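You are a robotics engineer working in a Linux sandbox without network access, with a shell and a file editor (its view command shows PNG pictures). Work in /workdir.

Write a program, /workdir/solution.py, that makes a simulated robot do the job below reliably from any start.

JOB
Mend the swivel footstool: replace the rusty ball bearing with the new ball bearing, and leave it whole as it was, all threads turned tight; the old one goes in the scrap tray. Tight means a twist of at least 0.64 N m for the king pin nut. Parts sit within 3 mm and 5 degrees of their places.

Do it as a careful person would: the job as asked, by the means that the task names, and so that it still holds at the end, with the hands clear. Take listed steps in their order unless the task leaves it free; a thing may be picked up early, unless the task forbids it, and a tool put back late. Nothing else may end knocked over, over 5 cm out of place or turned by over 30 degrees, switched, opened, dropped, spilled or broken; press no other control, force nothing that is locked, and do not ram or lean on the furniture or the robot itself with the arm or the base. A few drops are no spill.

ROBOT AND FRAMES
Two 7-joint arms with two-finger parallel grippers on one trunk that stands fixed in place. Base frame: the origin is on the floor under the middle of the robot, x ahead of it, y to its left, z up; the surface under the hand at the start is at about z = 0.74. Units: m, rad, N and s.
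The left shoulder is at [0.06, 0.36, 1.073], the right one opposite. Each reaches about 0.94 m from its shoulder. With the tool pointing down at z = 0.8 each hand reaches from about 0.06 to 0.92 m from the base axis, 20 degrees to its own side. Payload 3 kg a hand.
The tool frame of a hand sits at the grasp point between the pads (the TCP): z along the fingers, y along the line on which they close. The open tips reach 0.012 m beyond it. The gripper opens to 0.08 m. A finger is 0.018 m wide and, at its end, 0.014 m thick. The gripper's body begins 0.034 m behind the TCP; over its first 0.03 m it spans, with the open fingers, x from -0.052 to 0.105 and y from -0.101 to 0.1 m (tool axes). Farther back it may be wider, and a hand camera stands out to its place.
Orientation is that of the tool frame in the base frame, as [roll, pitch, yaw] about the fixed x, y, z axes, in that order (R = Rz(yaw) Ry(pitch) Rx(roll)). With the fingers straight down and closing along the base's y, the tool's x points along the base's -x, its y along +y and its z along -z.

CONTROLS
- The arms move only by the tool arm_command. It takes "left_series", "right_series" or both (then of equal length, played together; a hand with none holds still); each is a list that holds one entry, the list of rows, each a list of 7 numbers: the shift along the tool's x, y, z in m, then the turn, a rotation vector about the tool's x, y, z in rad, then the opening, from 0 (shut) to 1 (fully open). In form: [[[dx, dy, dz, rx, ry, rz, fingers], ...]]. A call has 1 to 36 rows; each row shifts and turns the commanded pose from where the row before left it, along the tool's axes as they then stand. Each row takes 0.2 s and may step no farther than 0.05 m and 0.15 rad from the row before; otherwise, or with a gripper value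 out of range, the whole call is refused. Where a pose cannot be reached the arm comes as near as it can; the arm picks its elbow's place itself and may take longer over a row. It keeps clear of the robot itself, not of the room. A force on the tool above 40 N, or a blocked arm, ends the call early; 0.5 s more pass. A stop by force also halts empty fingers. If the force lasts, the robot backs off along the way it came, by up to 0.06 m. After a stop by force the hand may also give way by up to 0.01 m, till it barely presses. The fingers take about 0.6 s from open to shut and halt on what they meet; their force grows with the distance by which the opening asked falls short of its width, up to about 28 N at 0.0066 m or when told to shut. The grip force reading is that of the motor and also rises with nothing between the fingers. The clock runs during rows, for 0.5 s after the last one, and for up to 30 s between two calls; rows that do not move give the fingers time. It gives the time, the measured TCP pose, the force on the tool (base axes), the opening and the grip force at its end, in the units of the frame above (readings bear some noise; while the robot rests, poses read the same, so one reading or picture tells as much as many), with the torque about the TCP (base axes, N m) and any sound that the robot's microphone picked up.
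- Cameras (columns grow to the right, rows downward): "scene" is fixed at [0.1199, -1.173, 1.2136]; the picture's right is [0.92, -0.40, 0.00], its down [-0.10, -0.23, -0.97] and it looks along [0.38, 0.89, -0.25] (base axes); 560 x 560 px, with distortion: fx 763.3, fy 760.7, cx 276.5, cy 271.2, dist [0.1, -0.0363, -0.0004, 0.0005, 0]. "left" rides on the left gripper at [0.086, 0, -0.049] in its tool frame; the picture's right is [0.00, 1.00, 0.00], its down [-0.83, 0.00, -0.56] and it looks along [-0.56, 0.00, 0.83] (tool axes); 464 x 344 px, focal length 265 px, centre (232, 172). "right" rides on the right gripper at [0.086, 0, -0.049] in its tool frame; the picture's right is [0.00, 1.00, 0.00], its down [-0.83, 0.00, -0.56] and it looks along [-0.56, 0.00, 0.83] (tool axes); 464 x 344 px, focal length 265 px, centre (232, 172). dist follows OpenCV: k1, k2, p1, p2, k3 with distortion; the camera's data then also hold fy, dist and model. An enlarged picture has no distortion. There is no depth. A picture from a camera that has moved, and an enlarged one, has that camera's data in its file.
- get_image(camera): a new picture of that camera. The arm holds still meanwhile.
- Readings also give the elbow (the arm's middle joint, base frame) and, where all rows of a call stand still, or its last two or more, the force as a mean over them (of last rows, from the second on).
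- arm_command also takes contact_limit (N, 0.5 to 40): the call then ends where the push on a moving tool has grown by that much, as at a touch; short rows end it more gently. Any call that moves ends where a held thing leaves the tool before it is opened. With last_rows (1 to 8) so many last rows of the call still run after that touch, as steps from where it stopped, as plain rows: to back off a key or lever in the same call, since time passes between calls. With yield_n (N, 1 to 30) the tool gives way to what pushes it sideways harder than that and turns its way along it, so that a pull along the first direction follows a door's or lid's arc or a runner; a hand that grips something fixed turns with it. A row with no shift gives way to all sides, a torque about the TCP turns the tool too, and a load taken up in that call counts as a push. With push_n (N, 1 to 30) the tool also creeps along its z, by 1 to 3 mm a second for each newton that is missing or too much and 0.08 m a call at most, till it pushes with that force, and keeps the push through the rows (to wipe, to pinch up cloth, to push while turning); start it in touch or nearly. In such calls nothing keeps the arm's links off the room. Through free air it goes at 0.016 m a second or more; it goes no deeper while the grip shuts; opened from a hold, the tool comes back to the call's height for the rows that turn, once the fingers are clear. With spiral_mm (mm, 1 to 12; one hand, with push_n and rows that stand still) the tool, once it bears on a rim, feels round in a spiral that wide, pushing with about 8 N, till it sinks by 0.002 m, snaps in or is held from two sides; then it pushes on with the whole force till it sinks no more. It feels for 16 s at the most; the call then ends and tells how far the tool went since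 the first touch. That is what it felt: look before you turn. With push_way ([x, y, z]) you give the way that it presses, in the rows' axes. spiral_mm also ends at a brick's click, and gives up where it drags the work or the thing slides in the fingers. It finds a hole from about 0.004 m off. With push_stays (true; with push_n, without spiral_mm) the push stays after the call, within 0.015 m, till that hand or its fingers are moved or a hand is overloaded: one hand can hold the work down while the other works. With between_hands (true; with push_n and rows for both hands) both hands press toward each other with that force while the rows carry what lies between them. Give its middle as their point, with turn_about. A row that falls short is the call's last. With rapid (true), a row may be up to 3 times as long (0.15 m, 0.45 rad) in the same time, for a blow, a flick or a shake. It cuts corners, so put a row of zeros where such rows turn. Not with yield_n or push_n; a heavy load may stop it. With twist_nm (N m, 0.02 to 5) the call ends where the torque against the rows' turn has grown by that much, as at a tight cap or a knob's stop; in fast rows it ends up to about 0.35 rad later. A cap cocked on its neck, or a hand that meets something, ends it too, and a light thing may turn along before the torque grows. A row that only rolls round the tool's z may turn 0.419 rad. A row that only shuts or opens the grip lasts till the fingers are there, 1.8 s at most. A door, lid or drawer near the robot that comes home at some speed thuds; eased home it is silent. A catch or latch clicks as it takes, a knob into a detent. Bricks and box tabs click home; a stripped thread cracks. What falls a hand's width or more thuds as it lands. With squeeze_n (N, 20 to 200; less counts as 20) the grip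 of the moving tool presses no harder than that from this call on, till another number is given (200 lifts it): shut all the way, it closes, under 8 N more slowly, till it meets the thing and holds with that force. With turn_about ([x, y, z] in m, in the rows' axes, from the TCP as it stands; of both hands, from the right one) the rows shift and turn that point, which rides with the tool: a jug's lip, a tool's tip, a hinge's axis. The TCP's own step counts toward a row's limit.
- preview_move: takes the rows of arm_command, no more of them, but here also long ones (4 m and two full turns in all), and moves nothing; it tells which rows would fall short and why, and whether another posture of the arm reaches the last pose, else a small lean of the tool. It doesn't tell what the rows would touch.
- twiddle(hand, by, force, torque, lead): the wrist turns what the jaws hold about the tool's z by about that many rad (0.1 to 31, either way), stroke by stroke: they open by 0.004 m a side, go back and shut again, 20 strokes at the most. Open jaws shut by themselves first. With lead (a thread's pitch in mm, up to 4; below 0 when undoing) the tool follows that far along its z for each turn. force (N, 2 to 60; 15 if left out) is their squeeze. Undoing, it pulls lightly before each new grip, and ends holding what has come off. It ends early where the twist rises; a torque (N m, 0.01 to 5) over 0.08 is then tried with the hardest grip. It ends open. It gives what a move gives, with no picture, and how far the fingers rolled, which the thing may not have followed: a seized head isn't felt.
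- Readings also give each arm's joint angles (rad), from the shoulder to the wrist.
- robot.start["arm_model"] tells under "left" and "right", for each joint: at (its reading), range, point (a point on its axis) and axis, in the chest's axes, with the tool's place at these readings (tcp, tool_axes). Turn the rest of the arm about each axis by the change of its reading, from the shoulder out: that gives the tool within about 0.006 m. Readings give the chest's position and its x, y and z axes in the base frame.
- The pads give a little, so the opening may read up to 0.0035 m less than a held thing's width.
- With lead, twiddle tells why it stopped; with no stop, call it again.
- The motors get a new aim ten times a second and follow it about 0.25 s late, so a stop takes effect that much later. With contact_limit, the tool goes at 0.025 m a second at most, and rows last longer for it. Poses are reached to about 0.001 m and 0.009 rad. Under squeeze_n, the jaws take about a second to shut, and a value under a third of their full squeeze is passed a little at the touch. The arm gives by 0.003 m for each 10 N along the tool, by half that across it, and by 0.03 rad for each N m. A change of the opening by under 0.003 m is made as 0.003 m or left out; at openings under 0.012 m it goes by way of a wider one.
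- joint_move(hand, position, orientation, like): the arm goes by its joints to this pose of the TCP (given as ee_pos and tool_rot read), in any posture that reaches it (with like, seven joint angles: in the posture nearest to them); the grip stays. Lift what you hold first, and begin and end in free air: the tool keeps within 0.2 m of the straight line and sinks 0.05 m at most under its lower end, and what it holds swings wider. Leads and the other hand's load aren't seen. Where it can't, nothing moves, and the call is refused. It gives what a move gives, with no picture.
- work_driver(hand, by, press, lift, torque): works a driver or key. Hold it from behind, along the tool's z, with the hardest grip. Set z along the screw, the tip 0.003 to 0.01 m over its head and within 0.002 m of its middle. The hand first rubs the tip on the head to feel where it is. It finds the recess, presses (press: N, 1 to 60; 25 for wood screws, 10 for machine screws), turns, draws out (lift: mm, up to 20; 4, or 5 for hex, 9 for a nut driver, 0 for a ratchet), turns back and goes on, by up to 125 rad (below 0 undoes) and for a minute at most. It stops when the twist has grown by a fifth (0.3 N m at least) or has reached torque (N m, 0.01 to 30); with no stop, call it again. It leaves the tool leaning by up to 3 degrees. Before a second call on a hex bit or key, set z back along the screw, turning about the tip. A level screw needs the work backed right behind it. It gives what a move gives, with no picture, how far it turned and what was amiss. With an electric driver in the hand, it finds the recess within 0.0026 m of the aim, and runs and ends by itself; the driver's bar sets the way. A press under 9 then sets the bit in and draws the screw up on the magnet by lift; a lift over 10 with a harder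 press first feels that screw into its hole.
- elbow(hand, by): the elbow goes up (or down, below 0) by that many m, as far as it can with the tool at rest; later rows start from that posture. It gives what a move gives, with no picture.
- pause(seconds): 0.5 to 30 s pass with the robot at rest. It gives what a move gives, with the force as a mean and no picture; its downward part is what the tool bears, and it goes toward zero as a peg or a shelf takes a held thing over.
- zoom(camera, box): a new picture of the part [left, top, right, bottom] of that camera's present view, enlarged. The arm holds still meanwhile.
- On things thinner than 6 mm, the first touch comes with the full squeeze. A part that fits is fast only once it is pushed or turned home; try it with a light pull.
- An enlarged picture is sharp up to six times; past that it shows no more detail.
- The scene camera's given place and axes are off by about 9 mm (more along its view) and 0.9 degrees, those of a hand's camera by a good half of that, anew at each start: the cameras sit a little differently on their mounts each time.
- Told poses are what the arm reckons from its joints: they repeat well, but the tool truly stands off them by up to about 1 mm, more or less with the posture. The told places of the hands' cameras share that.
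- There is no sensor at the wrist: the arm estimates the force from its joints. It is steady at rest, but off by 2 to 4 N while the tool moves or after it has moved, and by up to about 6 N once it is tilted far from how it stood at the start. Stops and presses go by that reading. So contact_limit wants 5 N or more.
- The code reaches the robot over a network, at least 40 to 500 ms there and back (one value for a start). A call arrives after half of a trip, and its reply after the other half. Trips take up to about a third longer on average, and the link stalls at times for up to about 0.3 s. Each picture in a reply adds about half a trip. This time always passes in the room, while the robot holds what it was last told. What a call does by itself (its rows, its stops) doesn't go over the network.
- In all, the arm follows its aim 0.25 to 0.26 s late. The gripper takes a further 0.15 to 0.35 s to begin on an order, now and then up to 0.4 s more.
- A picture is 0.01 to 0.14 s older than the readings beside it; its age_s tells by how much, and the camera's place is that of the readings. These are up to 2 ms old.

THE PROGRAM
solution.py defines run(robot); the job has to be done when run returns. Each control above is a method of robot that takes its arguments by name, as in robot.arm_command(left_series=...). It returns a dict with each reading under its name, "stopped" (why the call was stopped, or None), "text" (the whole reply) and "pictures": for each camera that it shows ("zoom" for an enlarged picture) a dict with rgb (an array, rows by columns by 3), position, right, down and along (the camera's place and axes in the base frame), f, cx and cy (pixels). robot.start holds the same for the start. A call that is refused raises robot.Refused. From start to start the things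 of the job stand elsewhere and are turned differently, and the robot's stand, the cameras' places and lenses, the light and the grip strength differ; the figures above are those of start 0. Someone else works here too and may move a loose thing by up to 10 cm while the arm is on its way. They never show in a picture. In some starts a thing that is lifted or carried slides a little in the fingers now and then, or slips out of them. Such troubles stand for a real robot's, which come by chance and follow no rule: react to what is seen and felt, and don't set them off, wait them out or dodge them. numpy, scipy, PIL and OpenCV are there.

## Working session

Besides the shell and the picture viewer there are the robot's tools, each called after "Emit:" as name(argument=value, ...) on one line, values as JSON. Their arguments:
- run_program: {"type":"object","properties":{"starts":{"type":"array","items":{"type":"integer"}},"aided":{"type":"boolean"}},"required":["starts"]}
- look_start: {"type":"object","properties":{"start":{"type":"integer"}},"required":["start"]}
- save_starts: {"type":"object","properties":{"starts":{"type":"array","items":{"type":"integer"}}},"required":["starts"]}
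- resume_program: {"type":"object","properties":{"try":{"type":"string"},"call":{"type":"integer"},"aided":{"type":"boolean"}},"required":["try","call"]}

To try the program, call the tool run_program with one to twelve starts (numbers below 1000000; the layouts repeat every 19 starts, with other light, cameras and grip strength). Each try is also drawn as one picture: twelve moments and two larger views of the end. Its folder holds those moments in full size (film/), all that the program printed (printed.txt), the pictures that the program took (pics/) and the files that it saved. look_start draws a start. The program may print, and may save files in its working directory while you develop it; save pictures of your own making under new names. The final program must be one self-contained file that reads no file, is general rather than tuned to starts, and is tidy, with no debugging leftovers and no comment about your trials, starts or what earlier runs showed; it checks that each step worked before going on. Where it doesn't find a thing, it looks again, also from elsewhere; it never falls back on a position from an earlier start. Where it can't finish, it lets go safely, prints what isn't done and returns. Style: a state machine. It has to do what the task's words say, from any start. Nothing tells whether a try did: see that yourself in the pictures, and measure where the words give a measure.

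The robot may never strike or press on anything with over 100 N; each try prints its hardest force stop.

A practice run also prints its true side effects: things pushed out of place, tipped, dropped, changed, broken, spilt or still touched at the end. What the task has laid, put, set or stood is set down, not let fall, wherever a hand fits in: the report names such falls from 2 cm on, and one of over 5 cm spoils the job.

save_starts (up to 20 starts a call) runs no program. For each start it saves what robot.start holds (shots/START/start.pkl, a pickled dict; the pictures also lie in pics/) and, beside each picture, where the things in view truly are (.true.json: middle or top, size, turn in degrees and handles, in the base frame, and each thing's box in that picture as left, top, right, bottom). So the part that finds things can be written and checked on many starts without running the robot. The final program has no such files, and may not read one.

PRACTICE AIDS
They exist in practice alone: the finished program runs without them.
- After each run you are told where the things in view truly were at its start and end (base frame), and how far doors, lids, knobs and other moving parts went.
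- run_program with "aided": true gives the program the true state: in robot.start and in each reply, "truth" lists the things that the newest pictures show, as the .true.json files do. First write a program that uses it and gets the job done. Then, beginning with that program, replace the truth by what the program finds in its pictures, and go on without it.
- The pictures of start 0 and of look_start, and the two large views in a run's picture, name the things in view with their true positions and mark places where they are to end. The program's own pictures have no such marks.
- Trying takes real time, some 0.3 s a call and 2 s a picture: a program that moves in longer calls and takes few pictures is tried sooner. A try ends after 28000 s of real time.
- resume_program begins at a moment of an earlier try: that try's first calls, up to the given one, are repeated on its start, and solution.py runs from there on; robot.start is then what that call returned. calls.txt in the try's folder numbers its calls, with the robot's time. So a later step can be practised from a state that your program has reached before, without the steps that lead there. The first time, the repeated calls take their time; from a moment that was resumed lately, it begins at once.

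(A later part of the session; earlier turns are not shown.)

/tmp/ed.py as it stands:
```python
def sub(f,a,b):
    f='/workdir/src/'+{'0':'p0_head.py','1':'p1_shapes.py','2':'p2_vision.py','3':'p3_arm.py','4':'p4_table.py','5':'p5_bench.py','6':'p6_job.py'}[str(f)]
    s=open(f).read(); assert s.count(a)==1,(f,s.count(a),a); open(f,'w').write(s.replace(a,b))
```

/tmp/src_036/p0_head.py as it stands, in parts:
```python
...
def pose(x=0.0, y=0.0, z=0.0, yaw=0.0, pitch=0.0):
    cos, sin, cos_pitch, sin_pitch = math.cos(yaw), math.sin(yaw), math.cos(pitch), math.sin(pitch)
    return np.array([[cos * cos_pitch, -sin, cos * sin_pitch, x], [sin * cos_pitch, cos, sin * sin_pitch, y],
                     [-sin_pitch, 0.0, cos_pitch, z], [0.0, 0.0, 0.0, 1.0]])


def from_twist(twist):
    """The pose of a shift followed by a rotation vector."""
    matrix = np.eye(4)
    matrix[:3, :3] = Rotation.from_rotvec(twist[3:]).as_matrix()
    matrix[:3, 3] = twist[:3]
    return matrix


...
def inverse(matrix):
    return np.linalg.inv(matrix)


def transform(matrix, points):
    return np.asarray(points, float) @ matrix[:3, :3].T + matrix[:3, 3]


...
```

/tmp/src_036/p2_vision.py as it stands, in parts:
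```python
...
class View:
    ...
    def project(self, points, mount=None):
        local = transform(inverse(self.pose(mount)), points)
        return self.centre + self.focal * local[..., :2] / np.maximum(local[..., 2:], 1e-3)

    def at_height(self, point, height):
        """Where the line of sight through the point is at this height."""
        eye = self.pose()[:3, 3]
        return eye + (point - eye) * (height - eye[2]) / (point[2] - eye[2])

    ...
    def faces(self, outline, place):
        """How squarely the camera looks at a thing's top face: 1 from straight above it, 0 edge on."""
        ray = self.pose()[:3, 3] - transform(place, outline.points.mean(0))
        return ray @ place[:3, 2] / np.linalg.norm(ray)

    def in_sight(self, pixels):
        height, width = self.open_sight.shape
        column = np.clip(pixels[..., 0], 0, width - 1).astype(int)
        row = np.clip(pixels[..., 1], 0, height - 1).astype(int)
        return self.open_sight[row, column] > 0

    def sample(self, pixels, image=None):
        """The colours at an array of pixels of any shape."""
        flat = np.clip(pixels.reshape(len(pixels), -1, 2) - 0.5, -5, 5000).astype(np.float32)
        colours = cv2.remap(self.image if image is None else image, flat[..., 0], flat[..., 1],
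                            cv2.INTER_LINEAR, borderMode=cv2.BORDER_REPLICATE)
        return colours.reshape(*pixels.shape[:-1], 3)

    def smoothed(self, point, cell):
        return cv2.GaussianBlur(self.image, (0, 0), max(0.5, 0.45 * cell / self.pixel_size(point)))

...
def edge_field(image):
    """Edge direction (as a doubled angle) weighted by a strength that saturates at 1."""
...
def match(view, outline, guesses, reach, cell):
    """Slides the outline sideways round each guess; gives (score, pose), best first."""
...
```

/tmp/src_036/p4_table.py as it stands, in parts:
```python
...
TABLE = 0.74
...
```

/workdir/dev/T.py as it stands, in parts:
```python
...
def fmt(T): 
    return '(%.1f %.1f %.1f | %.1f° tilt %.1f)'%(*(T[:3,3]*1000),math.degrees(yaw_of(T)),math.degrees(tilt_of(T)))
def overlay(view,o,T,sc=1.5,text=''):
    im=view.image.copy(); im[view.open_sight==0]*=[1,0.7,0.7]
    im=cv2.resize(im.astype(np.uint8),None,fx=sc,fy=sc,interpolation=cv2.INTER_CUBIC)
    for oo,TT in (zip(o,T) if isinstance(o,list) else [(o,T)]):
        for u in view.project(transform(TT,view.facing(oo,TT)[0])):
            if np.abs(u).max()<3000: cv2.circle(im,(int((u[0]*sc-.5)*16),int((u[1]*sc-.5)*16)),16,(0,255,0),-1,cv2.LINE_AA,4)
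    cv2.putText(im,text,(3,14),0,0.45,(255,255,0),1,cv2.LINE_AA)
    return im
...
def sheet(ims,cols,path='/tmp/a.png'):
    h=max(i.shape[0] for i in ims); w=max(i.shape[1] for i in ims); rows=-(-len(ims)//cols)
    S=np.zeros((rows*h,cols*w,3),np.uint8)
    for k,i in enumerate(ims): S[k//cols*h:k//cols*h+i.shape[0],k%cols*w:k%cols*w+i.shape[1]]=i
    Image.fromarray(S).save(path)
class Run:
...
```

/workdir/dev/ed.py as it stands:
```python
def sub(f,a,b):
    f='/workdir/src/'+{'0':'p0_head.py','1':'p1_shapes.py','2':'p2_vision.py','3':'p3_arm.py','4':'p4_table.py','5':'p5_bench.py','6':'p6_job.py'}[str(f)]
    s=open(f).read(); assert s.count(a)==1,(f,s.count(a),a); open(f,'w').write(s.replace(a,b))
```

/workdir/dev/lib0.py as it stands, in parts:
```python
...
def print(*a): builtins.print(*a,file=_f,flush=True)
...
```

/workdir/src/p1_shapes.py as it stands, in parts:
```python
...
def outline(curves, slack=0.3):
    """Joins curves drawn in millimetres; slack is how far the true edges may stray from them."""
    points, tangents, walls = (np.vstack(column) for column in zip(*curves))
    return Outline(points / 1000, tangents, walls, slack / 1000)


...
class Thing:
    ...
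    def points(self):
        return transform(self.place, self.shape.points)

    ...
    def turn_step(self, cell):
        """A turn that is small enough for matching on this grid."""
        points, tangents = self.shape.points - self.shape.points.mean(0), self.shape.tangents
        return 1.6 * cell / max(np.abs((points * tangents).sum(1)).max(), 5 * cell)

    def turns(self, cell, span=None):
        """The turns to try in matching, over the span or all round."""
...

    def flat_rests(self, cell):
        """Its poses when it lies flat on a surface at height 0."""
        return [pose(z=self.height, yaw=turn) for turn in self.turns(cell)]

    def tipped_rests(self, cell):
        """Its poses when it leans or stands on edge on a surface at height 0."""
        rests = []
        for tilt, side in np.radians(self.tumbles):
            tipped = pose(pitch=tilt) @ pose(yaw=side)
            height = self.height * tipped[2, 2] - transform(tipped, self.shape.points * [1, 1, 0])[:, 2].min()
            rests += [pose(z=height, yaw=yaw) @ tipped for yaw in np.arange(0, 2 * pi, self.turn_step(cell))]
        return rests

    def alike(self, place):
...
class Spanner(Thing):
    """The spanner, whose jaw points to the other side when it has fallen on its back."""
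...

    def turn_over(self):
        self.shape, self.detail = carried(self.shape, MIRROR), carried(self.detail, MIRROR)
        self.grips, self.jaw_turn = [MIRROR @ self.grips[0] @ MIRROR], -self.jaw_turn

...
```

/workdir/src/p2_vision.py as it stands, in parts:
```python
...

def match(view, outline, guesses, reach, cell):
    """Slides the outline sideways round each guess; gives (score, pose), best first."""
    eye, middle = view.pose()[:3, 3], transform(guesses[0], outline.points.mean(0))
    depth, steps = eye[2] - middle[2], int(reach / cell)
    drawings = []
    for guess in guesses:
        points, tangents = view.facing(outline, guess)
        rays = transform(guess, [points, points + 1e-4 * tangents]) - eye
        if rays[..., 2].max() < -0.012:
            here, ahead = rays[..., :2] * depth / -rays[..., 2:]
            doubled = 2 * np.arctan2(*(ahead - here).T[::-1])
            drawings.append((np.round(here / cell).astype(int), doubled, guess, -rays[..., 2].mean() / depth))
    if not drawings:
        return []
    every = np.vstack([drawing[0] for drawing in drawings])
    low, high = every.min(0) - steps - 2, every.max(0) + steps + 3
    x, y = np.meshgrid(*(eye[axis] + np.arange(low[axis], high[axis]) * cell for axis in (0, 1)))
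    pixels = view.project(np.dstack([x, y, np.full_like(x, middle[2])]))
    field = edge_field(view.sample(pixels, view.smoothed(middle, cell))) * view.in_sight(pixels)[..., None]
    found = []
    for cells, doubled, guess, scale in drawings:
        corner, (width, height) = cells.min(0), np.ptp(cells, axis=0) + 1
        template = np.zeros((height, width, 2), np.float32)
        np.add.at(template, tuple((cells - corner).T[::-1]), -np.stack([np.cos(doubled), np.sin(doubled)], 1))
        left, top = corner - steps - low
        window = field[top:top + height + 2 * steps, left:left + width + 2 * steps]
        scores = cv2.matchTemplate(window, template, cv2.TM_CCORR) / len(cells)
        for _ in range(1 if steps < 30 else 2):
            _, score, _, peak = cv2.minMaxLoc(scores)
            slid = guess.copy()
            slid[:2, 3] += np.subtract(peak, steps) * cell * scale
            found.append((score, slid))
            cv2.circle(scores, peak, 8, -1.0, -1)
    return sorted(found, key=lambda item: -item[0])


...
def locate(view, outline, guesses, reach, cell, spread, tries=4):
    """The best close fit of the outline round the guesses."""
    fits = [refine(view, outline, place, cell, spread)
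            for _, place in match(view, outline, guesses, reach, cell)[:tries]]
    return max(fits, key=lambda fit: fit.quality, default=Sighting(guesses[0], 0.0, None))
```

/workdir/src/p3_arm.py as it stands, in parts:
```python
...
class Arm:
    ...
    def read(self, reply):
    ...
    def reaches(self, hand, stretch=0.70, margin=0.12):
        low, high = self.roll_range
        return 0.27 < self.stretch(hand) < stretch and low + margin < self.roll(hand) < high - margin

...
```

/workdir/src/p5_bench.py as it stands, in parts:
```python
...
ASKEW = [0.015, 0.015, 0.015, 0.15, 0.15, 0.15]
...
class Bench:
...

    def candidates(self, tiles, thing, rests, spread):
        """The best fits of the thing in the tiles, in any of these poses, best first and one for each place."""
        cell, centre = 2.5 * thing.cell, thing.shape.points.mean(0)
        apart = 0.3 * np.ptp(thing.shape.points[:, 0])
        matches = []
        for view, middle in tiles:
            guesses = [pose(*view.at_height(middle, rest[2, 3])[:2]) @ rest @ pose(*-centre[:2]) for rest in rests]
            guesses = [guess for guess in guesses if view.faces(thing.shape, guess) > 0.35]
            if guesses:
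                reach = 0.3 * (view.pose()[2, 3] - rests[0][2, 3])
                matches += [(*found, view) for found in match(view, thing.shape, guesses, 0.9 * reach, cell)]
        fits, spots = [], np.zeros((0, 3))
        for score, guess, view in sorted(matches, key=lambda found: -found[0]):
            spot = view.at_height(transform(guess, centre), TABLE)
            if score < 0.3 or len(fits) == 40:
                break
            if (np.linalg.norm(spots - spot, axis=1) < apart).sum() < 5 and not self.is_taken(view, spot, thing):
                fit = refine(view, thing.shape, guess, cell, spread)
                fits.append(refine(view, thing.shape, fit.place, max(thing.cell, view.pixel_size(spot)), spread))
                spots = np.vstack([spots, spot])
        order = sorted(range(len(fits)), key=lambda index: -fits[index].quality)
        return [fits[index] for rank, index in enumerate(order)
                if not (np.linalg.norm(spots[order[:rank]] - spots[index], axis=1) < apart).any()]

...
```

View /tmp/a.png

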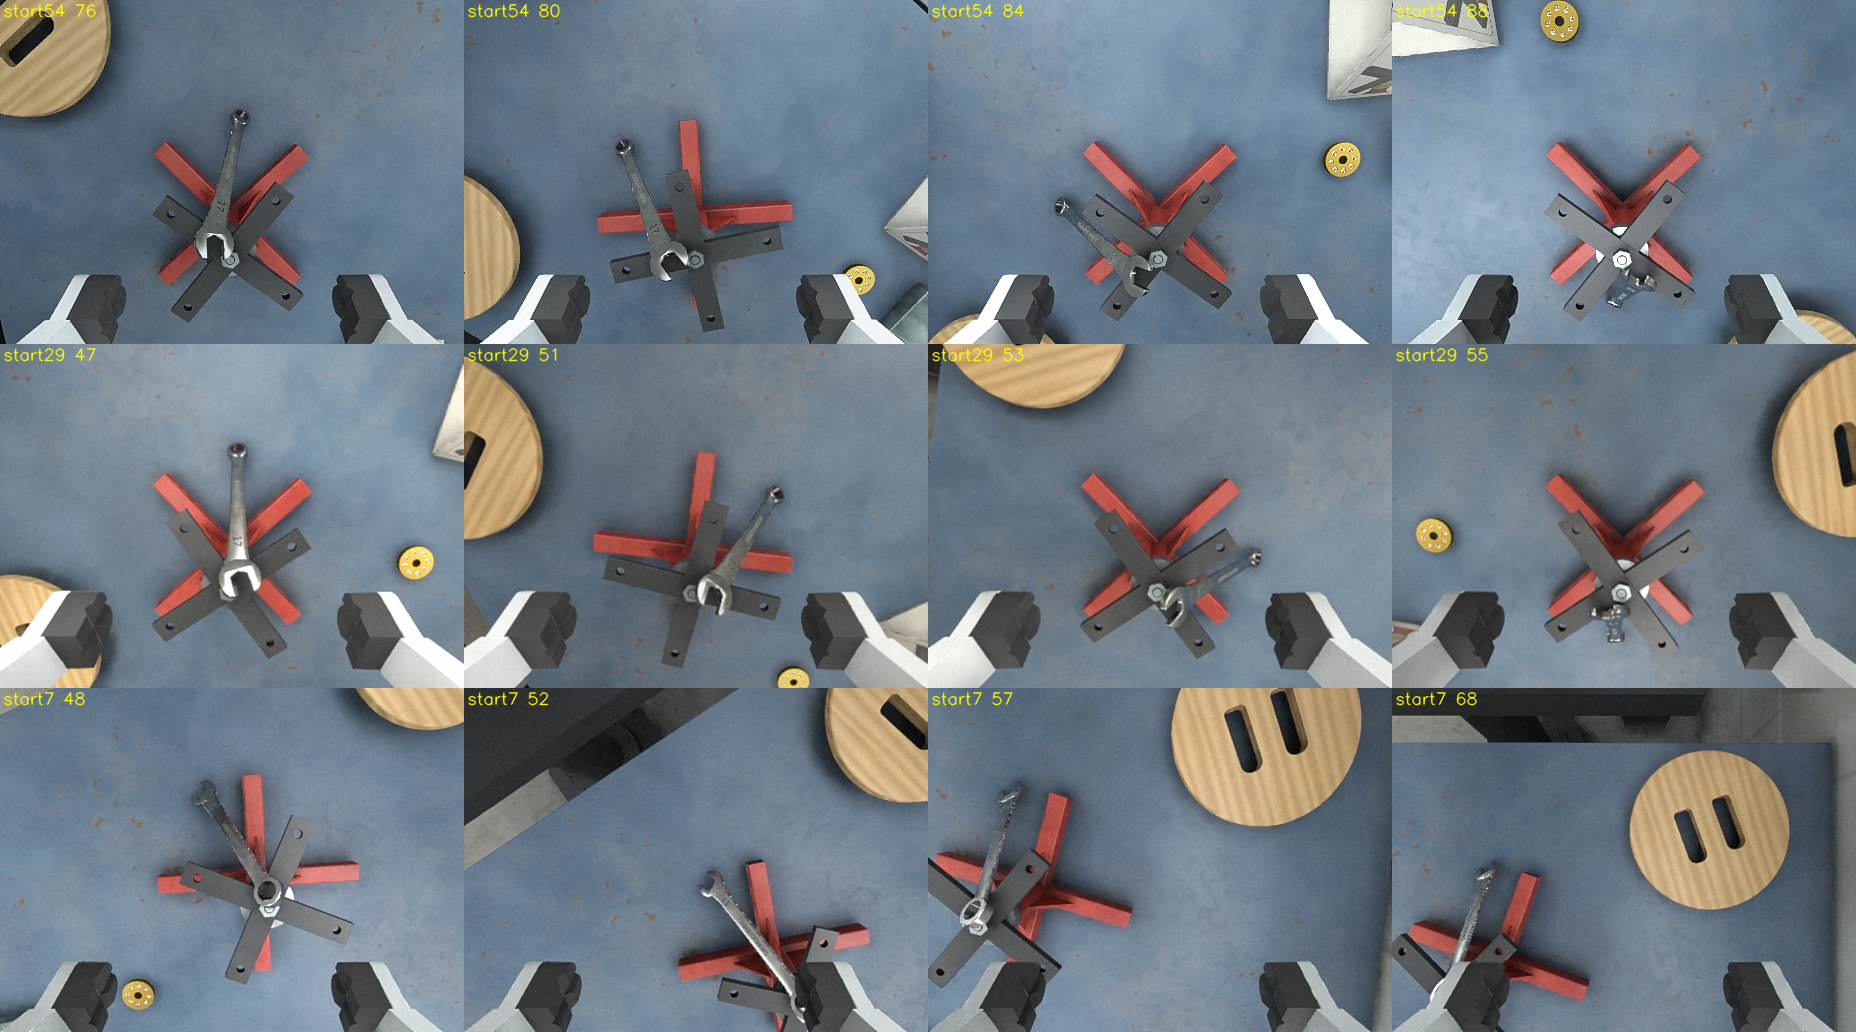

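```bash
cd /workdir; rm -rf /tmp/src_039; cp -r src /tmp/src_039; cat > /tmp/e.py <<'E'
exec(open('dev/ed.py').read())
sub(2,'''def match(view, outline, guesses, reach, cell):
    """Slides the outline sideways round each guess; gives (score, pose), best first."""
    eye, middle = view.pose()[:3, 3], transform(guesses[0], outline.points.mean(0))
    depth, steps = eye[2] - middle[2], int(reach / cell)
''','''def match(view, outline, guesses, reach, cell, plane):
    """Slides the outline round each guess, along the x and y of a plane; gives (score, pose), best first."""
    into_plane = inverse(plane)
    eye, middle = (into_plane @ view.pose())[:3, 3], transform(into_plane @ guesses[0], outline.points.mean(0))
    depth, steps = eye[2] - middle[2], int(reach / cell)
''')
sub(2,'''        rays = transform(guess, [points, points + 1e-4 * tangents]) - eye
''','''        rays = transform(into_plane @ guess, [points, points + 1e-4 * tangents]) - eye
''')
sub(2,'''    pixels = view.project(np.dstack([x, y, np.full_like(x, middle[2])]))
    field = edge_field(view.sample(pixels, view.smoothed(middle, cell))) * view.in_sight(pixels)[..., None]
''','''    pixels = view.project(transform(plane, np.dstack([x, y, np.full_like(x, middle[2])])))
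    image = view.sample(pixels, view.smoothed(transform(plane, middle), cell))
    field = edge_field(image) * view.in_sight(pixels)[..., None]
''')
sub(2,'''            slid = guess.copy()
            slid[:2, 3] += np.subtract(peak, steps) * cell * scale
            found.append((score, slid))
''','''            found.append((score, pose(*plane[:3, :2] @ np.subtract(peak, steps) * cell * scale) @ guess))
''')
sub(2,'''            for _, place in match(view, outline, guesses, reach, cell)[:tries]]''','''            for _, place in match(view, outline, guesses, reach, cell, guesses[len(guesses) // 2])[:tries]]''')
sub(1,'''    def flat_rests(self, cell):
        """Its poses when it lies flat on a surface at height 0."""
        return [pose(z=self.height, yaw=turn) for turn in self.turns(cell)]

    def tipped_rests(self, cell):
        """Its poses when it leans or stands on edge on a surface at height 0."""
        rests = []
        for tilt, side in np.radians(self.tumbles):
            tipped = pose(pitch=tilt) @ pose(yaw=side)
            height = self.height * tipped[2, 2] - transform(tipped, self.shape.points * [1, 1, 0])[:, 2].min()
            rests += [pose(z=height, yaw=yaw) @ tipped for yaw in np.arange(0, 2 * pi, self.turn_step(cell))]
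        return rests
''','''    def lowest(self, place):
        """The height of its lowest point in this pose."""
        return transform(place, self.shape.points * [1, 1, 0] - [0, 0, self.height])[:, 2].min()

    def all_round(self, places, cell):
        """These poses, set down on a surface at height 0 and swung all round its origin."""
        return [pose(z=-self.lowest(place), yaw=yaw) @ place
                for place in places for yaw in np.arange(0, 2 * pi, self.turn_step(cell))]

    def flat_rests(self, cell):
        """Its poses when it lies flat on a surface at height 0."""
        return [pose(z=self.height, yaw=turn) for turn in self.turns(cell)]

    def tipped_rests(self, cell):
        """Its poses when it leans or stands on edge on a surface at height 0."""
        return self.all_round([pose(pitch=tilt) @ pose(yaw=side) for tilt, side in np.radians(self.tumbles)], cell)

    def propped_rests(self, cell):
        """Its poses when it is propped up steeply against something that stands at the origin."""
        return []
''')
sub(1,'''    def turn_over(self):''','''    def propped_rests(self, cell):
        return self.all_round([pose(0.085, pitch=radians(tilt)) @ from_twist([0, 0, 0, radians(roll), 0, 0])
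                               @ pose(yaw=end) @ pose(0.092)
                               for tilt in (35, 47) for end in (0, pi) for roll in (0, -40, 40)], cell)

    def turn_over(self):''')
sub(5,'''    def candidates(self, tiles, thing, rests, spread):
        """The best fits of the thing in the tiles, in any of these poses, best first and one for each place."""
        cell, centre = 2.5 * thing.cell, thing.shape.points.mean(0)
        apart = 0.3 * np.ptp(thing.shape.points[:, 0])
        matches = []
        for view, middle in tiles:
            guesses = [pose(*view.at_height(middle, rest[2, 3])[:2]) @ rest @ pose(*-centre[:2]) for rest in rests]
            guesses = [guess for guess in guesses if view.faces(thing.shape, guess) > 0.35]
            if guesses:
                reach = 0.3 * (view.pose()[2, 3] - rests[0][2, 3])
                matches += [(*found, view) for found in match(view, thing.shape, guesses, 0.9 * reach, cell)]
''','''    def strewn(self, tiles, thing, rests):
        """For each tile its picture, these poses of the thing in its middle, and how far round them it reaches."""
        centred = pose(*-thing.shape.points.mean(0)[:2])
        for view, middle in tiles:
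            guesses = [pose(*view.at_height(middle, rest[2, 3])[:2]) @ rest @ centred for rest in rests]
            yield view, guesses, 0.27 * (view.pose()[2, 3] - rests[0][2, 3])

    def candidates(self, thing, regions, spread):
        """The best fits of the thing round the guesses of these regions, best first and one for each place."""
        cell, centre = 2.5 * thing.cell, thing.shape.points.mean(0)
        apart = 0.3 * np.ptp(thing.shape.points[:, 0])
        matches = []
        for view, guesses, reach in regions:
            guesses = [guess for guess in guesses if view.faces(thing.shape, guess) > 0.35]
            if guesses:
                matches += [(*found, view) for found in match(view, thing.shape, guesses, reach, cell, pose())]
''')
E
python3 /tmp/e.py; cat > dev/lean.py <<'E'
import sys
exec(open('/workdir/dev/T.py').read())
sys.path.insert(0,'/workdir/dev'); import S
def lastjob(run):
    cs=sorted(int(f.split('_')[-1][:-4]) for f in glob.glob('/workdir/runs/'+run+'/state_*.pkl'))
    return S.job(run,cs[-1])
ims=[]
for a in sys.argv[1:]:
    run,ns=a.split(':'); r=Run('/workdir/runs/'+run); j=lastjob(run); sp=Spanner()
    for n in map(int,ns.split(',')):
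        v=r.view(n); t0=time.time()
        g=[pose(*j.stool[:2,3],TABLE)@x for x in sp.propped_rests(2.5*sp.cell)]
        fits=j.candidates(sp,[(v,g,0.05)],ASKEW)
        tr=[t for t in r.meta[n-1]['truth'] if t['name']=='spanner']
        print(run,n,'%.1fs'%(time.time()-t0),[(np.round(1000*np.array(t['centre'])),t['yaw'],t['tilt']) for t in tr])
        for f in fits[:2]: print('    ',fmt(f.place@pose(-0.092,0,-0.002)),'q%.2f'%f.quality,'low %.0f'%(1000*(sp.lowest(f.place)-TABLE)))
        if fits: ims.append(overlay(v,sp.shape,fits[0].place,1.0,run[4:]+' %d q%.2f'%(n,fits[0].quality)))
sheet(ims,4)
E
python3 dev/lean.py 039_start54:76,80,82,84,90 039_start29:47,51,53,57 039_start7:48,52,57,68 039_start34:49,53,55
```

```text
039_start54 76 1.3s [(array([637., 397., 822.]), -107.0, 48)]
     (638.7 395.0 819.3 | -112.2° tilt 47.8) q0.75 low -2
     (572.4 266.4 833.1 | 50.2° tilt 48.3) q0.33 low 25
039_start54 80 1.1s [(array([637., 397., 822.]), -107.0, 48)]
     (631.9 391.2 818.4 | -117.4° tilt 45.5) q0.45 low 5
     (695.4 292.6 860.2 | 120.2° tilt 51.1) q0.29 low 40
039_start54 82 1.3s [(array([637., 397., 822.]), -107.0, 48)]
     (638.4 396.6 828.5 | -114.5° tilt 49.2) q0.69 low 6
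     (694.9 355.9 798.0 | -158.9° tilt 38.4) q0.41 low -11
039_start54 84 1.2s [(array([637., 397., 822.]), -107.0, 48)]
     (635.7 399.0 819.1 | -113.7° tilt 48.4) q0.69 low -2
     (587.4 261.7 822.4 | 38.3° tilt 44.5) q0.39 low 9
039_start54 90 1.4s [(array([637., 397., 822.]), -107.0, 48)]
     (639.0 396.4 821.9 | -112.6° tilt 48.5) q0.71 low 0
     (576.5 377.0 850.3 | -35.7° tilt 54.2) q0.36 low 21
039_start29 47 1.4s [(array([718., 363., 824.]), -163.0, 48)]
     (717.8 362.0 826.4 | -163.6° tilt 49.2) q0.78 low 3
     (588.8 286.1 813.0 | 59.4° tilt 44.5) q0.39 low 7
039_start29 51 1.2s [(array([718., 363., 824.]), -163.0, 48)]
     (719.4 360.3 820.7 | -160.5° tilt 48.0) q0.67 low -1
     (592.9 413.7 845.9 | -21.8° tilt 51.8) q0.42 low 28
039_start29 53 1.3s [(array([718., 363., 824.]), -163.0, 48)]
     (719.2 361.8 825.6 | -163.9° tilt 48.2) q0.67 low 3
     (586.6 292.8 817.0 | 55.4° tilt 47.4) q0.41 low 11
039_start29 57 1.3s [(array([718., 363., 824.]), -163.0, 48)]
     (718.0 361.8 826.7 | -162.3° tilt 48.9) q0.78 low 3
     (608.9 287.1 816.7 | 60.0° tilt 39.2) q0.42 low 6
039_start7 48 1.3s [(array([507., 164., 821.]), -167.0, 48)]
     (508.0 162.6 818.1 | -164.4° tilt 46.5) q0.63 low -1
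     (590.1 238.8 843.5 | -118.2° tilt 42.4) q0.40 low 28
039_start7 52 0.8s [(array([507., 164., 821.]), -167.0, 48)]
     (530.3 160.9 800.6 | -154.3° tilt 57.0) q0.72 low -26
039_start7 57 1.0s [(array([507., 164., 821.]), -167.0, 48)]
     (507.9 161.4 821.5 | -164.5° tilt 46.8) q0.56 low 2
     (582.3 278.4 850.2 | 56.9° tilt 52.5) q0.41 low 31
039_start7 68 0.7s [(array([507., 164., 821.]), -167.0, 48)]
     (538.4 215.8 809.5 | -167.0° tilt 63.4) q0.00 low -6
039_start34 49 1.1s [(array([802., 358., 824.]), -93.0, 49)]
     (803.6 356.5 826.4 | -97.9° tilt 50.2) q0.70 low 2
     (723.8 266.8 810.3 | 9.8° tilt 38.5) q0.35 low 1
039_start34 53 1.0s [(array([802., 358., 824.]), -93.0, 49)]
     (803.1 358.0 825.2 | -98.0° tilt 50.2) q0.72 low 1
     (861.1 304.9 832.7 | -170.7° tilt 50.4) q0.34 low 8
039_start34 55 1.1s [(array([802., 358., 824.]), -93.0, 49)]
     (803.0 352.1 833.5 | -91.8° tilt 46.6) q0.43 low 13
     (732.1 286.5 853.2 | -155.6° tilt 45.1) q0.36 low 35
```

View /tmp/a.png

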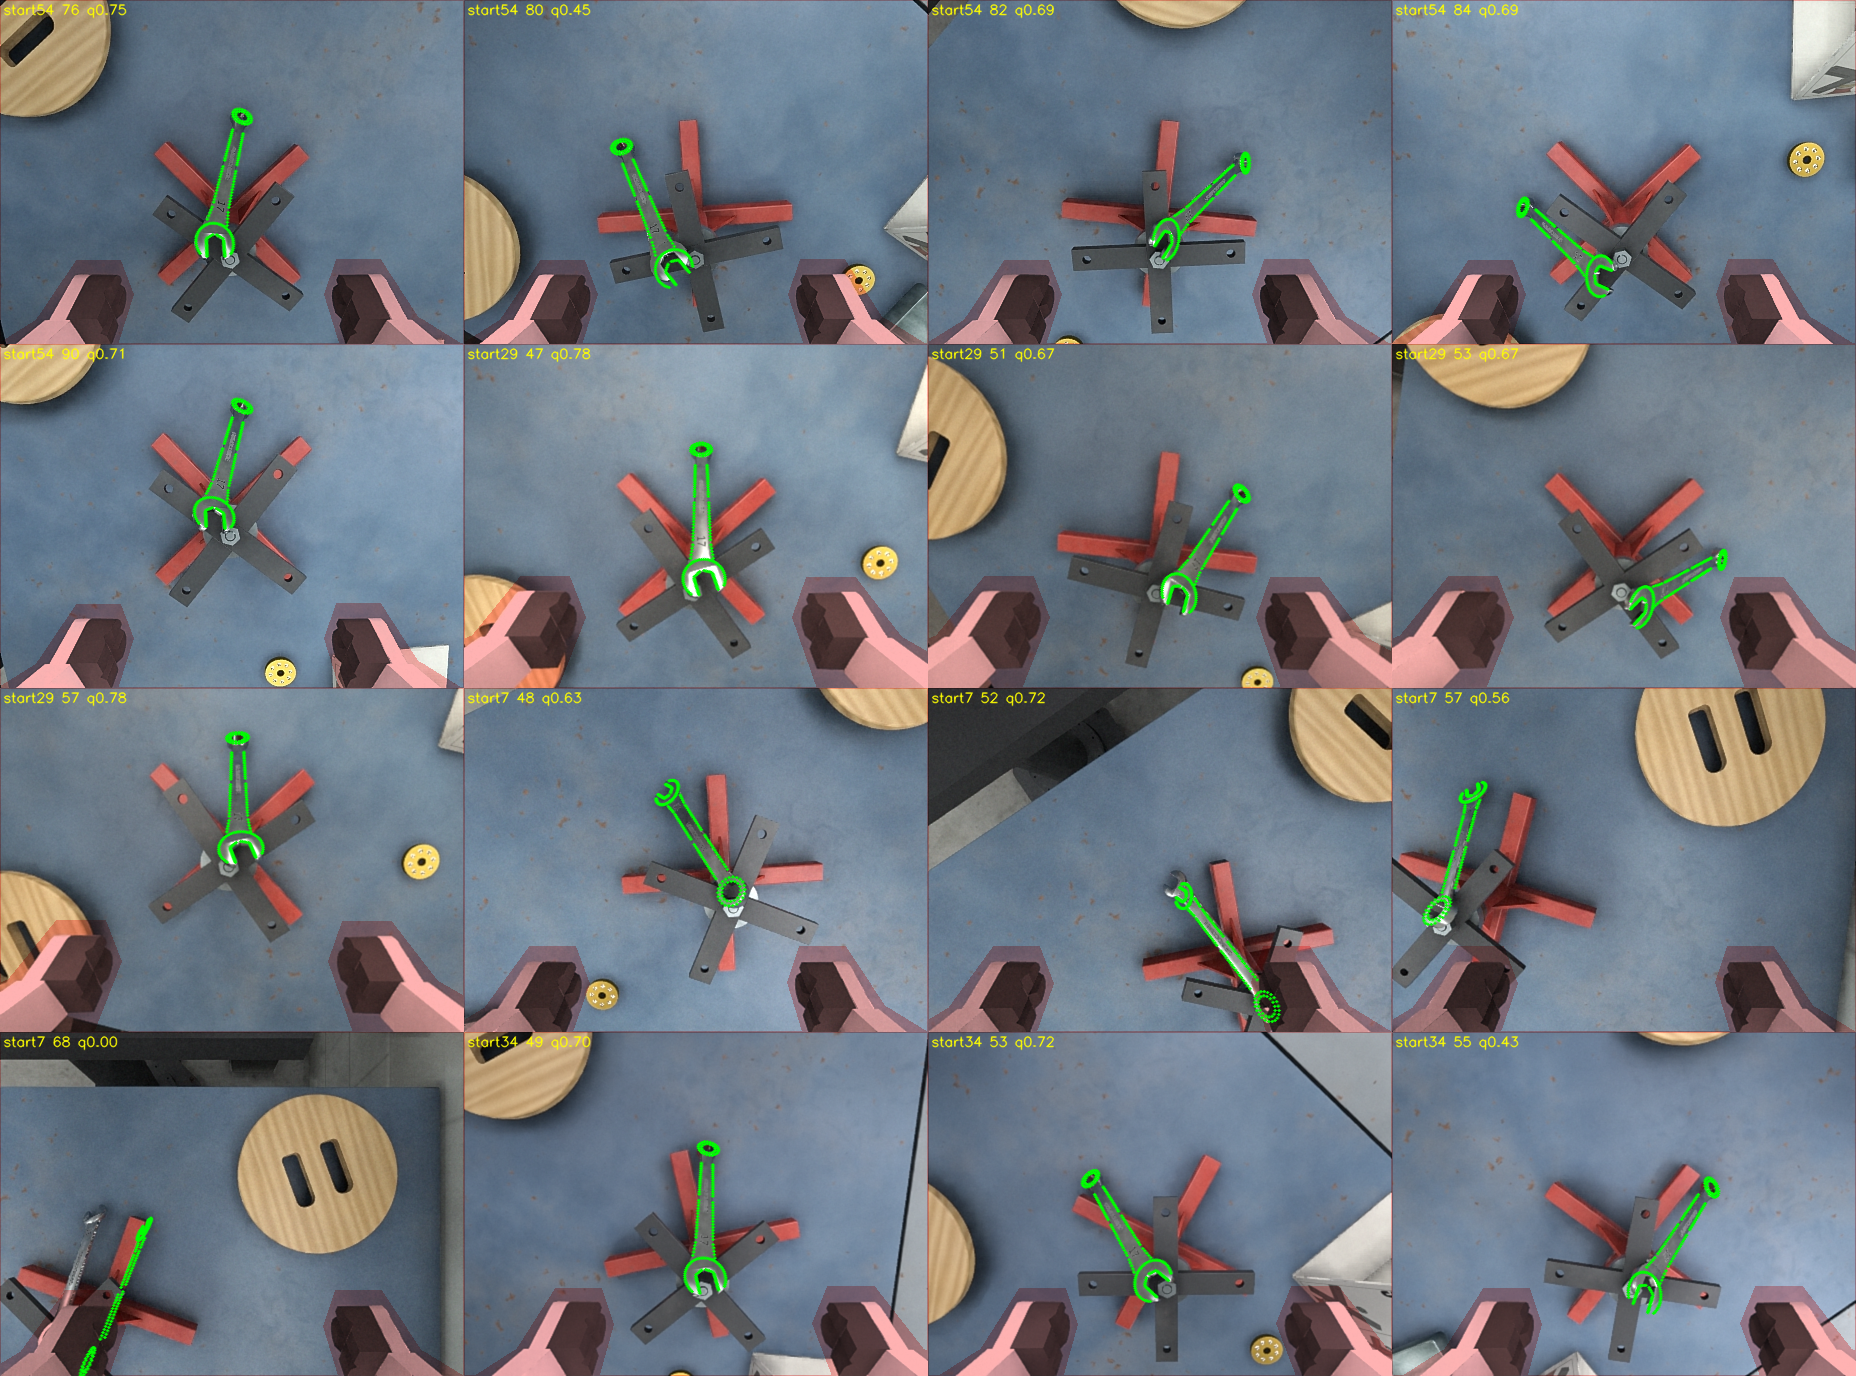

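```bash
cd /workdir; cat > /tmp/l.py <<'E'
exec(open('/workdir/dev/T.py').read())
for d in sorted(glob.glob('/workdir/runs/038_*'))+['/workdir/runs/036_start54']:
    r=Run(d); out={}
    for m in r.meta:
        for t in m['truth']:
            if t['name']=='spanner' and 'centre' in t and t['tilt']>20 and m['f']<300 and m['width']>0.03:
                out.setdefault((tuple(np.round(100*np.array(t['centre'])).astype(int).tolist()),t['tilt']),[]).append(m['n'])
    print(d.split('/')[-1],{k:v[:7] for k,v in out.items()})
E
python3 /tmp/l.py
```

```text
038_start0 {}
038_start14 {}
038_start18 {((83, 31, 82), 85): [50, 53, 57, 62, 66, 67, 70]}
038_start2 {((82, 25, 82), 43): [49, 54, 59, 61, 64, 69, 74]}
038_start23 {}
038_start27 {((71, 27, 76), 172): [65]}
038_start29 {((64, 43, 82), 48): [48], ((65, 43, 82), 48): [56, 58, 64, 68, 71, 74, 78]}
038_start34 {((80, 37, 82), 47): [49, 53, 60, 65, 70, 72, 73]}
038_start5 {((78, 37, 82), 49): [51, 53, 58, 63, 67, 68, 74]}
038_start54 {((64, 39, 82), 48): [58], ((62, 41, 82), 48): [68, 70, 75, 78, 80, 81, 88]}
038_start7 {((84, 18, 74), 179): [60], ((69, 19, 76), 170): [71], ((69, 19, 76), 171): [75, 80, 85]}
038_start8 {((58, 31, 82), 48): [59, 63, 66, 71, 73]}
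036_start54 {((70, 34, 82), 49): [98]}
```

```bash
cd /workdir; python3 dev/lean.py 038_start18:50,53,57 038_start2:49,54,59 038_start29:48,56 038_start34:49,53 038_start5:51,53 038_start54:58,68 038_start8:59 036_start54:98
```

```text
038_start18 50 1.0s [(array([828., 311., 825.]), -120.0, 85)]
     (831.0 303.0 828.4 | -102.9° tilt 55.8) q0.50 low 4
     (710.6 243.8 896.6 | 177.8° tilt 60.9) q0.33 low 62
038_start18 53 1.2s [(array([828., 311., 825.]), -120.0, 85)]
     (831.2 304.9 827.8 | -99.7° tilt 59.9) q0.46 low 3
     (768.8 184.2 845.0 | -128.9° tilt 79.0) q0.38 low 18
038_start18 57 1.1s [(array([828., 311., 825.]), -120.0, 85)]
     (838.8 294.3 812.4 | -107.6° tilt 46.1) q0.60 low -5
     (709.9 288.2 897.5 | -159.4° tilt 61.2) q0.33 low 62
038_start2 49 1.0s [(array([822., 248., 817.]), -134.0, 43)]
     (744.7 184.0 790.5 | 157.1° tilt 33.5) q0.32 low 16
     (736.8 131.1 885.1 | -114.3° tilt 66.6) q0.29 low 51
038_start2 54 1.1s [(array([822., 248., 817.]), -134.0, 43)]
     (827.9 250.4 807.7 | -134.2° tilt 38.7) q0.42 low -2
     (724.9 143.8 906.8 | -112.9° tilt 66.7) q0.35 low 73
038_start2 59 1.0s [(array([822., 248., 817.]), -134.0, 43)]
     (775.3 69.9 770.7 | 49.3° tilt 52.6) q0.35 low -30
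     (787.3 268.2 840.1 | -124.1° tilt 48.7) q0.33 low 25
038_start29 48 1.5s [(array([645., 430., 823.]), -101.0, 48)]
     (646.3 430.7 827.5 | -100.8° tilt 49.0) q0.68 low 4
     (596.0 299.9 800.9 | 48.4° tilt 58.9) q0.46 low -10
038_start29 56 1.4s [(array([646., 430., 823.]), -101.0, 48)]
     (647.0 430.5 827.3 | -101.3° tilt 48.3) q0.65 low 5
     (725.5 310.6 772.3 | 155.0° tilt 48.1) q0.36 low -28
038_start34 49 1.1s [(array([800., 367., 822.]), -93.0, 47)]
     (796.3 364.8 833.8 | -96.4° tilt 48.2) q0.53 low 11
     (749.7 267.0 806.9 | -156.7° tilt 49.0) q0.33 low -10
038_start34 53 0.9s [(array([800., 367., 822.]), -93.0, 47)]
     (792.6 366.0 839.2 | -101.7° tilt 50.1) q0.75 low 15
     (743.7 300.3 822.8 | -139.4° tilt 58.5) q0.39 low 10
038_start5 51 1.0s [(array([784., 369., 824.]), -127.0, 49)]
     (692.6 293.9 845.6 | 14.7° tilt 54.7) q0.32 low 17
     (771.1 235.3 797.2 | 120.4° tilt 36.7) q0.26 low -10
038_start5 53 1.0s [(array([784., 369., 824.]), -127.0, 49)]
     (678.1 315.8 873.3 | -152.2° tilt 58.4) q0.35 low 41
     (737.4 273.6 868.9 | 57.6° tilt 65.2) q0.30 low 53
038_start54 58 1.3s [(array([637., 394., 823.]), -101.0, 48)]
     (639.1 394.7 823.3 | -103.3° tilt 48.1) q0.75 low 1
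     (573.4 376.2 822.0 | -24.0° tilt 55.2) q0.33 low 5
038_start54 68 1.2s [(array([619., 408., 819.]), -94.0, 48)]
     (614.3 401.1 852.9 | -105.7° tilt 51.3) q0.63 low 30
     (716.8 275.4 788.2 | 153.3° tilt 34.8) q0.33 low -16
038_start8 59 1.5s [(array([581., 307., 824.]), -78.0, 48)]
     (583.1 308.1 822.1 | -75.5° tilt 49.1) q0.66 low -2
     (513.2 183.4 837.6 | 63.0° tilt 46.7) q0.33 low 19
036_start54 98 1.6s [(array([702., 337., 825.]), -144.0, 49)]
     (704.3 333.0 822.5 | -129.5° tilt 54.1) q0.50 low 0
     (569.7 267.8 838.7 | -129.3° tilt 46.7) q0.33 low 19
```

View /tmp/a.png

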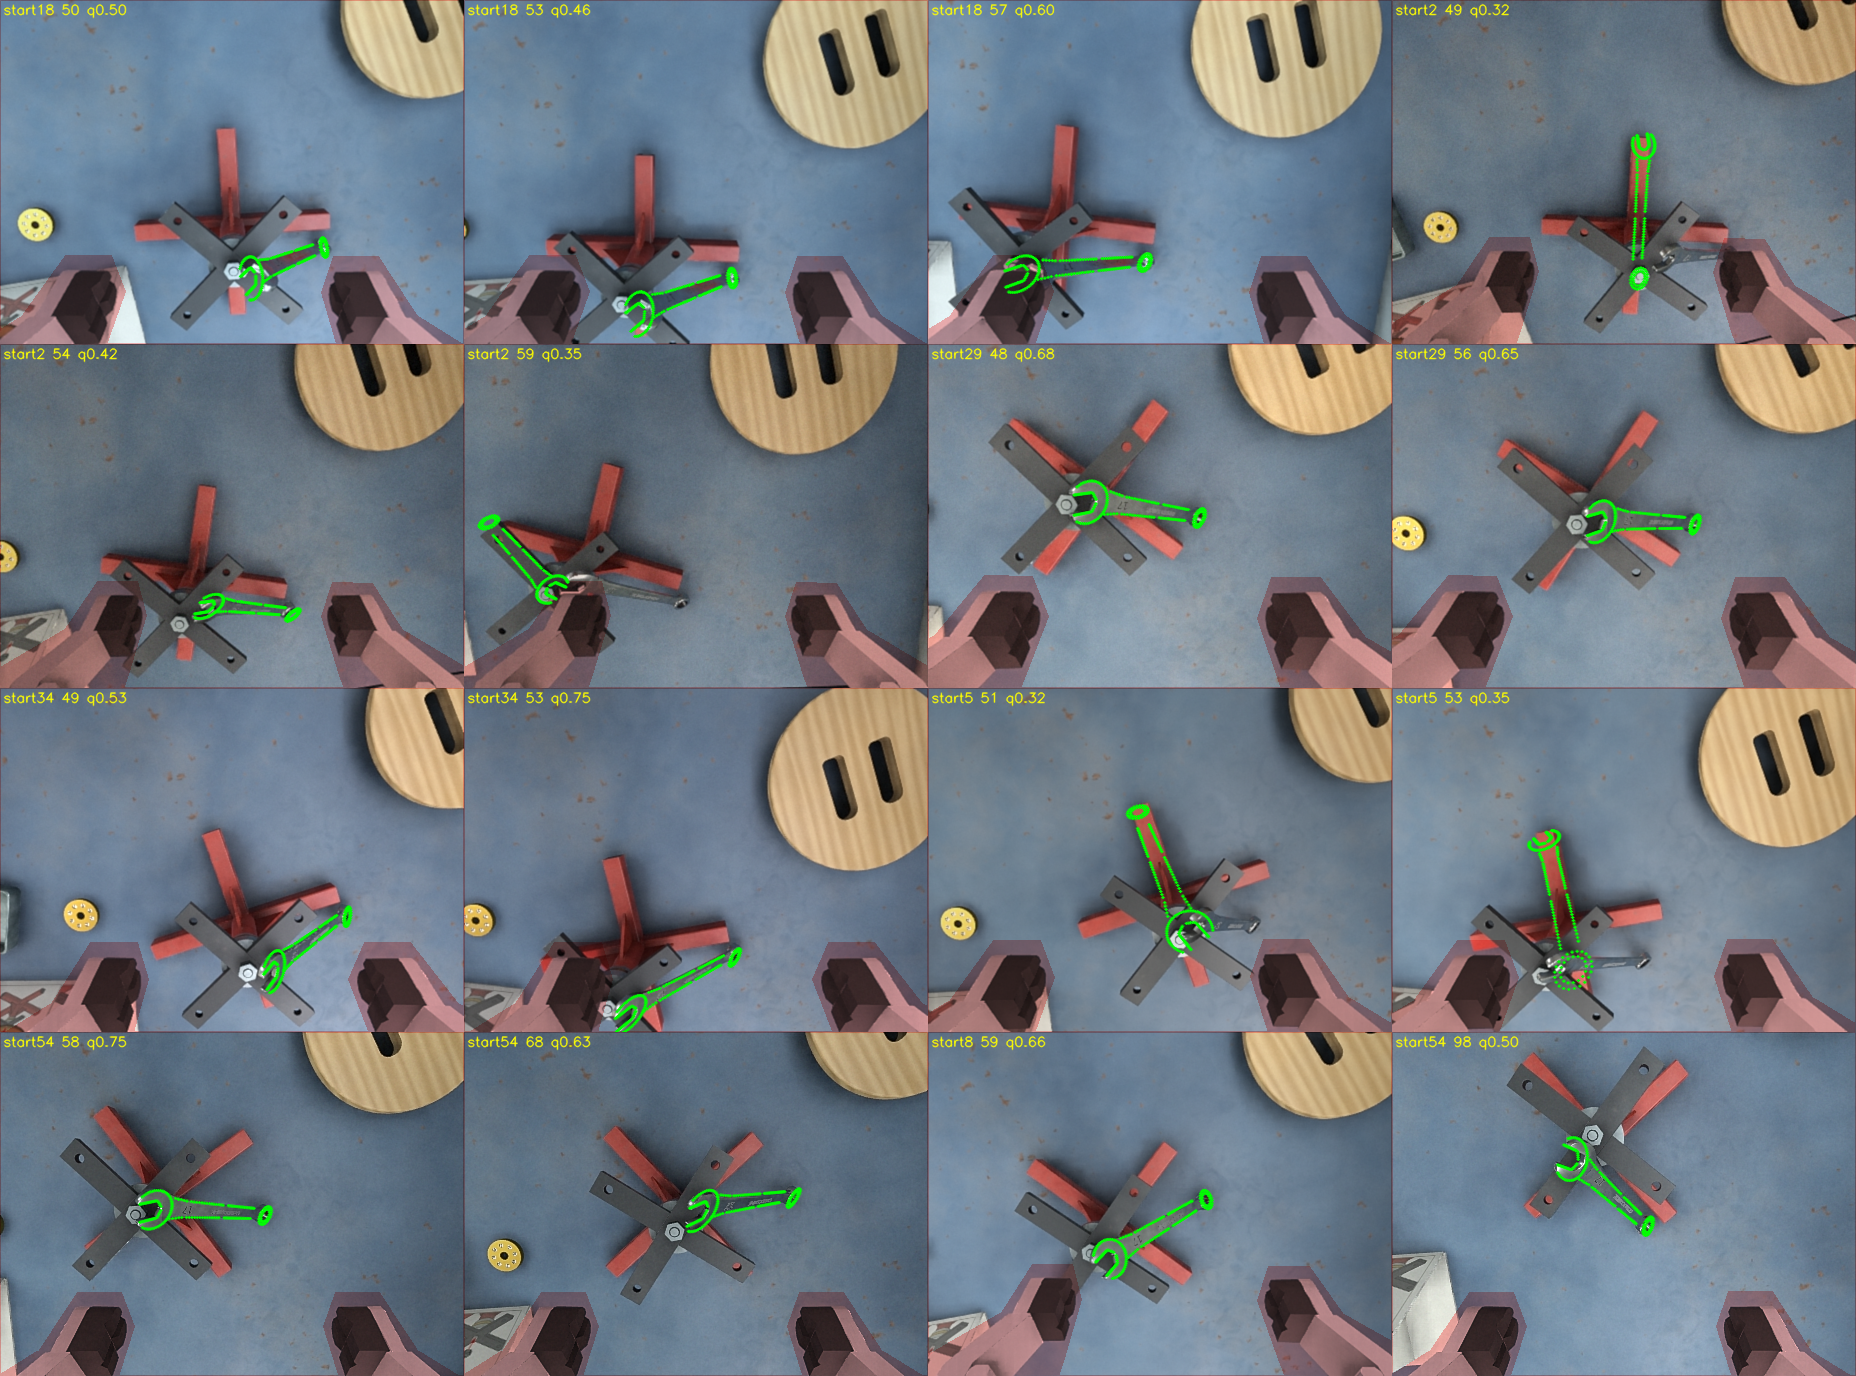

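```bash
cd /workdir; grep -a -v "^ *[0-9.]* p[0-9]* \(tint\)" runs/038_start0/log.txt | grep -a -A32 -m1 INDUCED | cut -c1-200;  grep -a -v "^ *[0-9.]* p[0-9]* \(tint\)" runs/039_start54/log.txt | sed -n 66,96p | cut -c1-200
```

```text
 239.8 p47 strokes [(37, 43), (-23, 45)] failed 0
 242.2 p47 left STOP stopped in row 7 (left hand): the held thing left the tool; the commanded pose is now the measured one (522.5 163.6 936.3|60.5° t0.6) [ 1.3  0.7 -1.1]
 242.2 p47 SOUND ['heard: thud']
 242.2 p47 SETBACK the spanner slipped out of the fingers 
 242.2 p47 STATE recover call 148 real 390 rss 116
 246.0 p48 candidate spanner (477.1 59.4 748.4|-119.4° t1.8) q0.89
 246.0 p49 other way spanner 0.81 against 0.96
 246.0 p49 sight left spanner (476.4 59.6 750.3|-119.5° t2.6) q0.96 off [-0.7  0.3  1.9] TRUE(519 140 745 -118.0° tilt 1)
 252.8 p50 sight left cross (634.0 316.5 876.2|-41.2° t0.1) q0.90 off [ 0.3 -0.9  0.2] TRUE(634 317 871 -41.0° tilt 0)
 252.8 p50 STATE tidy call 154 real 404 rss 116
 257.4 p51 other way spanner 0.71 against 0.86
 257.4 p51 sight left spanner (475.9 59.0 748.8|-118.9° t5.6) q0.86 off [-0.6 -0.7 -1.5] TRUE(519 140 745 -118.0° tilt 1)
 265.0 p51 lowered False 0.4 tips 2.1
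 266.8 p51 closed on spanner 0.017 45.4 (-81.9 -2.7 -8.2|180.0° t0.2) [ 1.4  0.  -1.9]
 268.9 p51 left STOP stopped in row 8 (left hand): the held thing left the tool; the commanded pose is now the measured one (513.9 132.0 784.5|61.1° t5.5) [ 0.4  0.9 -0.6]
 268.9 p51 SETBACK the spanner slipped out of the fingers 
 268.9 p51 STATE recover call 163 real 423 rss 116
 277.6 p52 candidate spanner (472.0 62.8 749.1|-123.1° t1.6) q0.89
 277.6 p53 other way spanner 0.79 against 0.99
 277.6 p53 sight left spanner (471.5 62.7 750.3|-123.2° t2.1) q0.99 off [-0.5 -0.1  1.2] TRUE(519 140 745 -122.0° tilt 1)
 283.2 p54 sight left cross (634.2 316.6 876.1|-41.1° t0.1) q0.91 off [ 0.5 -0.8  0.1] TRUE(634 317 871 -41.0° tilt 0)
 283.2 p54 STATE tidy call 171 real 440 rss 116
 287.7 p55 other way spanner 0.64 against 0.85
 287.7 p55 sight left spanner (471.3 62.3 749.0|-122.6° t6.4) q0.85 off [-0.2 -0.4 -1.3] TRUE(519 140 745 -122.0° tilt 1)
 297.5 p55 lowered False -0.0 tips 1.5
 298.8 p55 left STOP stopped in row 1 (left hand): the force on the tool passed its limit at 40 N (the readings are from after the stop); the commanded pose is now the mea (514.2 131.6 759.1|57.4° t6.
 298.8 p55 closed on spanner 0.0 5.0 (-81.9 -2.6 -8.4|-179.9° t0.3) [ 1.6 -0.3 -0.3]
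 301.9 p55 SETBACK the fingers missed the spanner 
 301.9 p55 STATE recover call 183 real 463 rss 116
 310.3 p56 sight left cross (634.2 316.6 876.3|-41.2° t0.2) q0.90 off [ 0.5 -0.8  0.3] TRUE(634 317 871 -41.0° tilt 0)
 310.3 p56 STATE tidy call 189 real 476 rss 116
```

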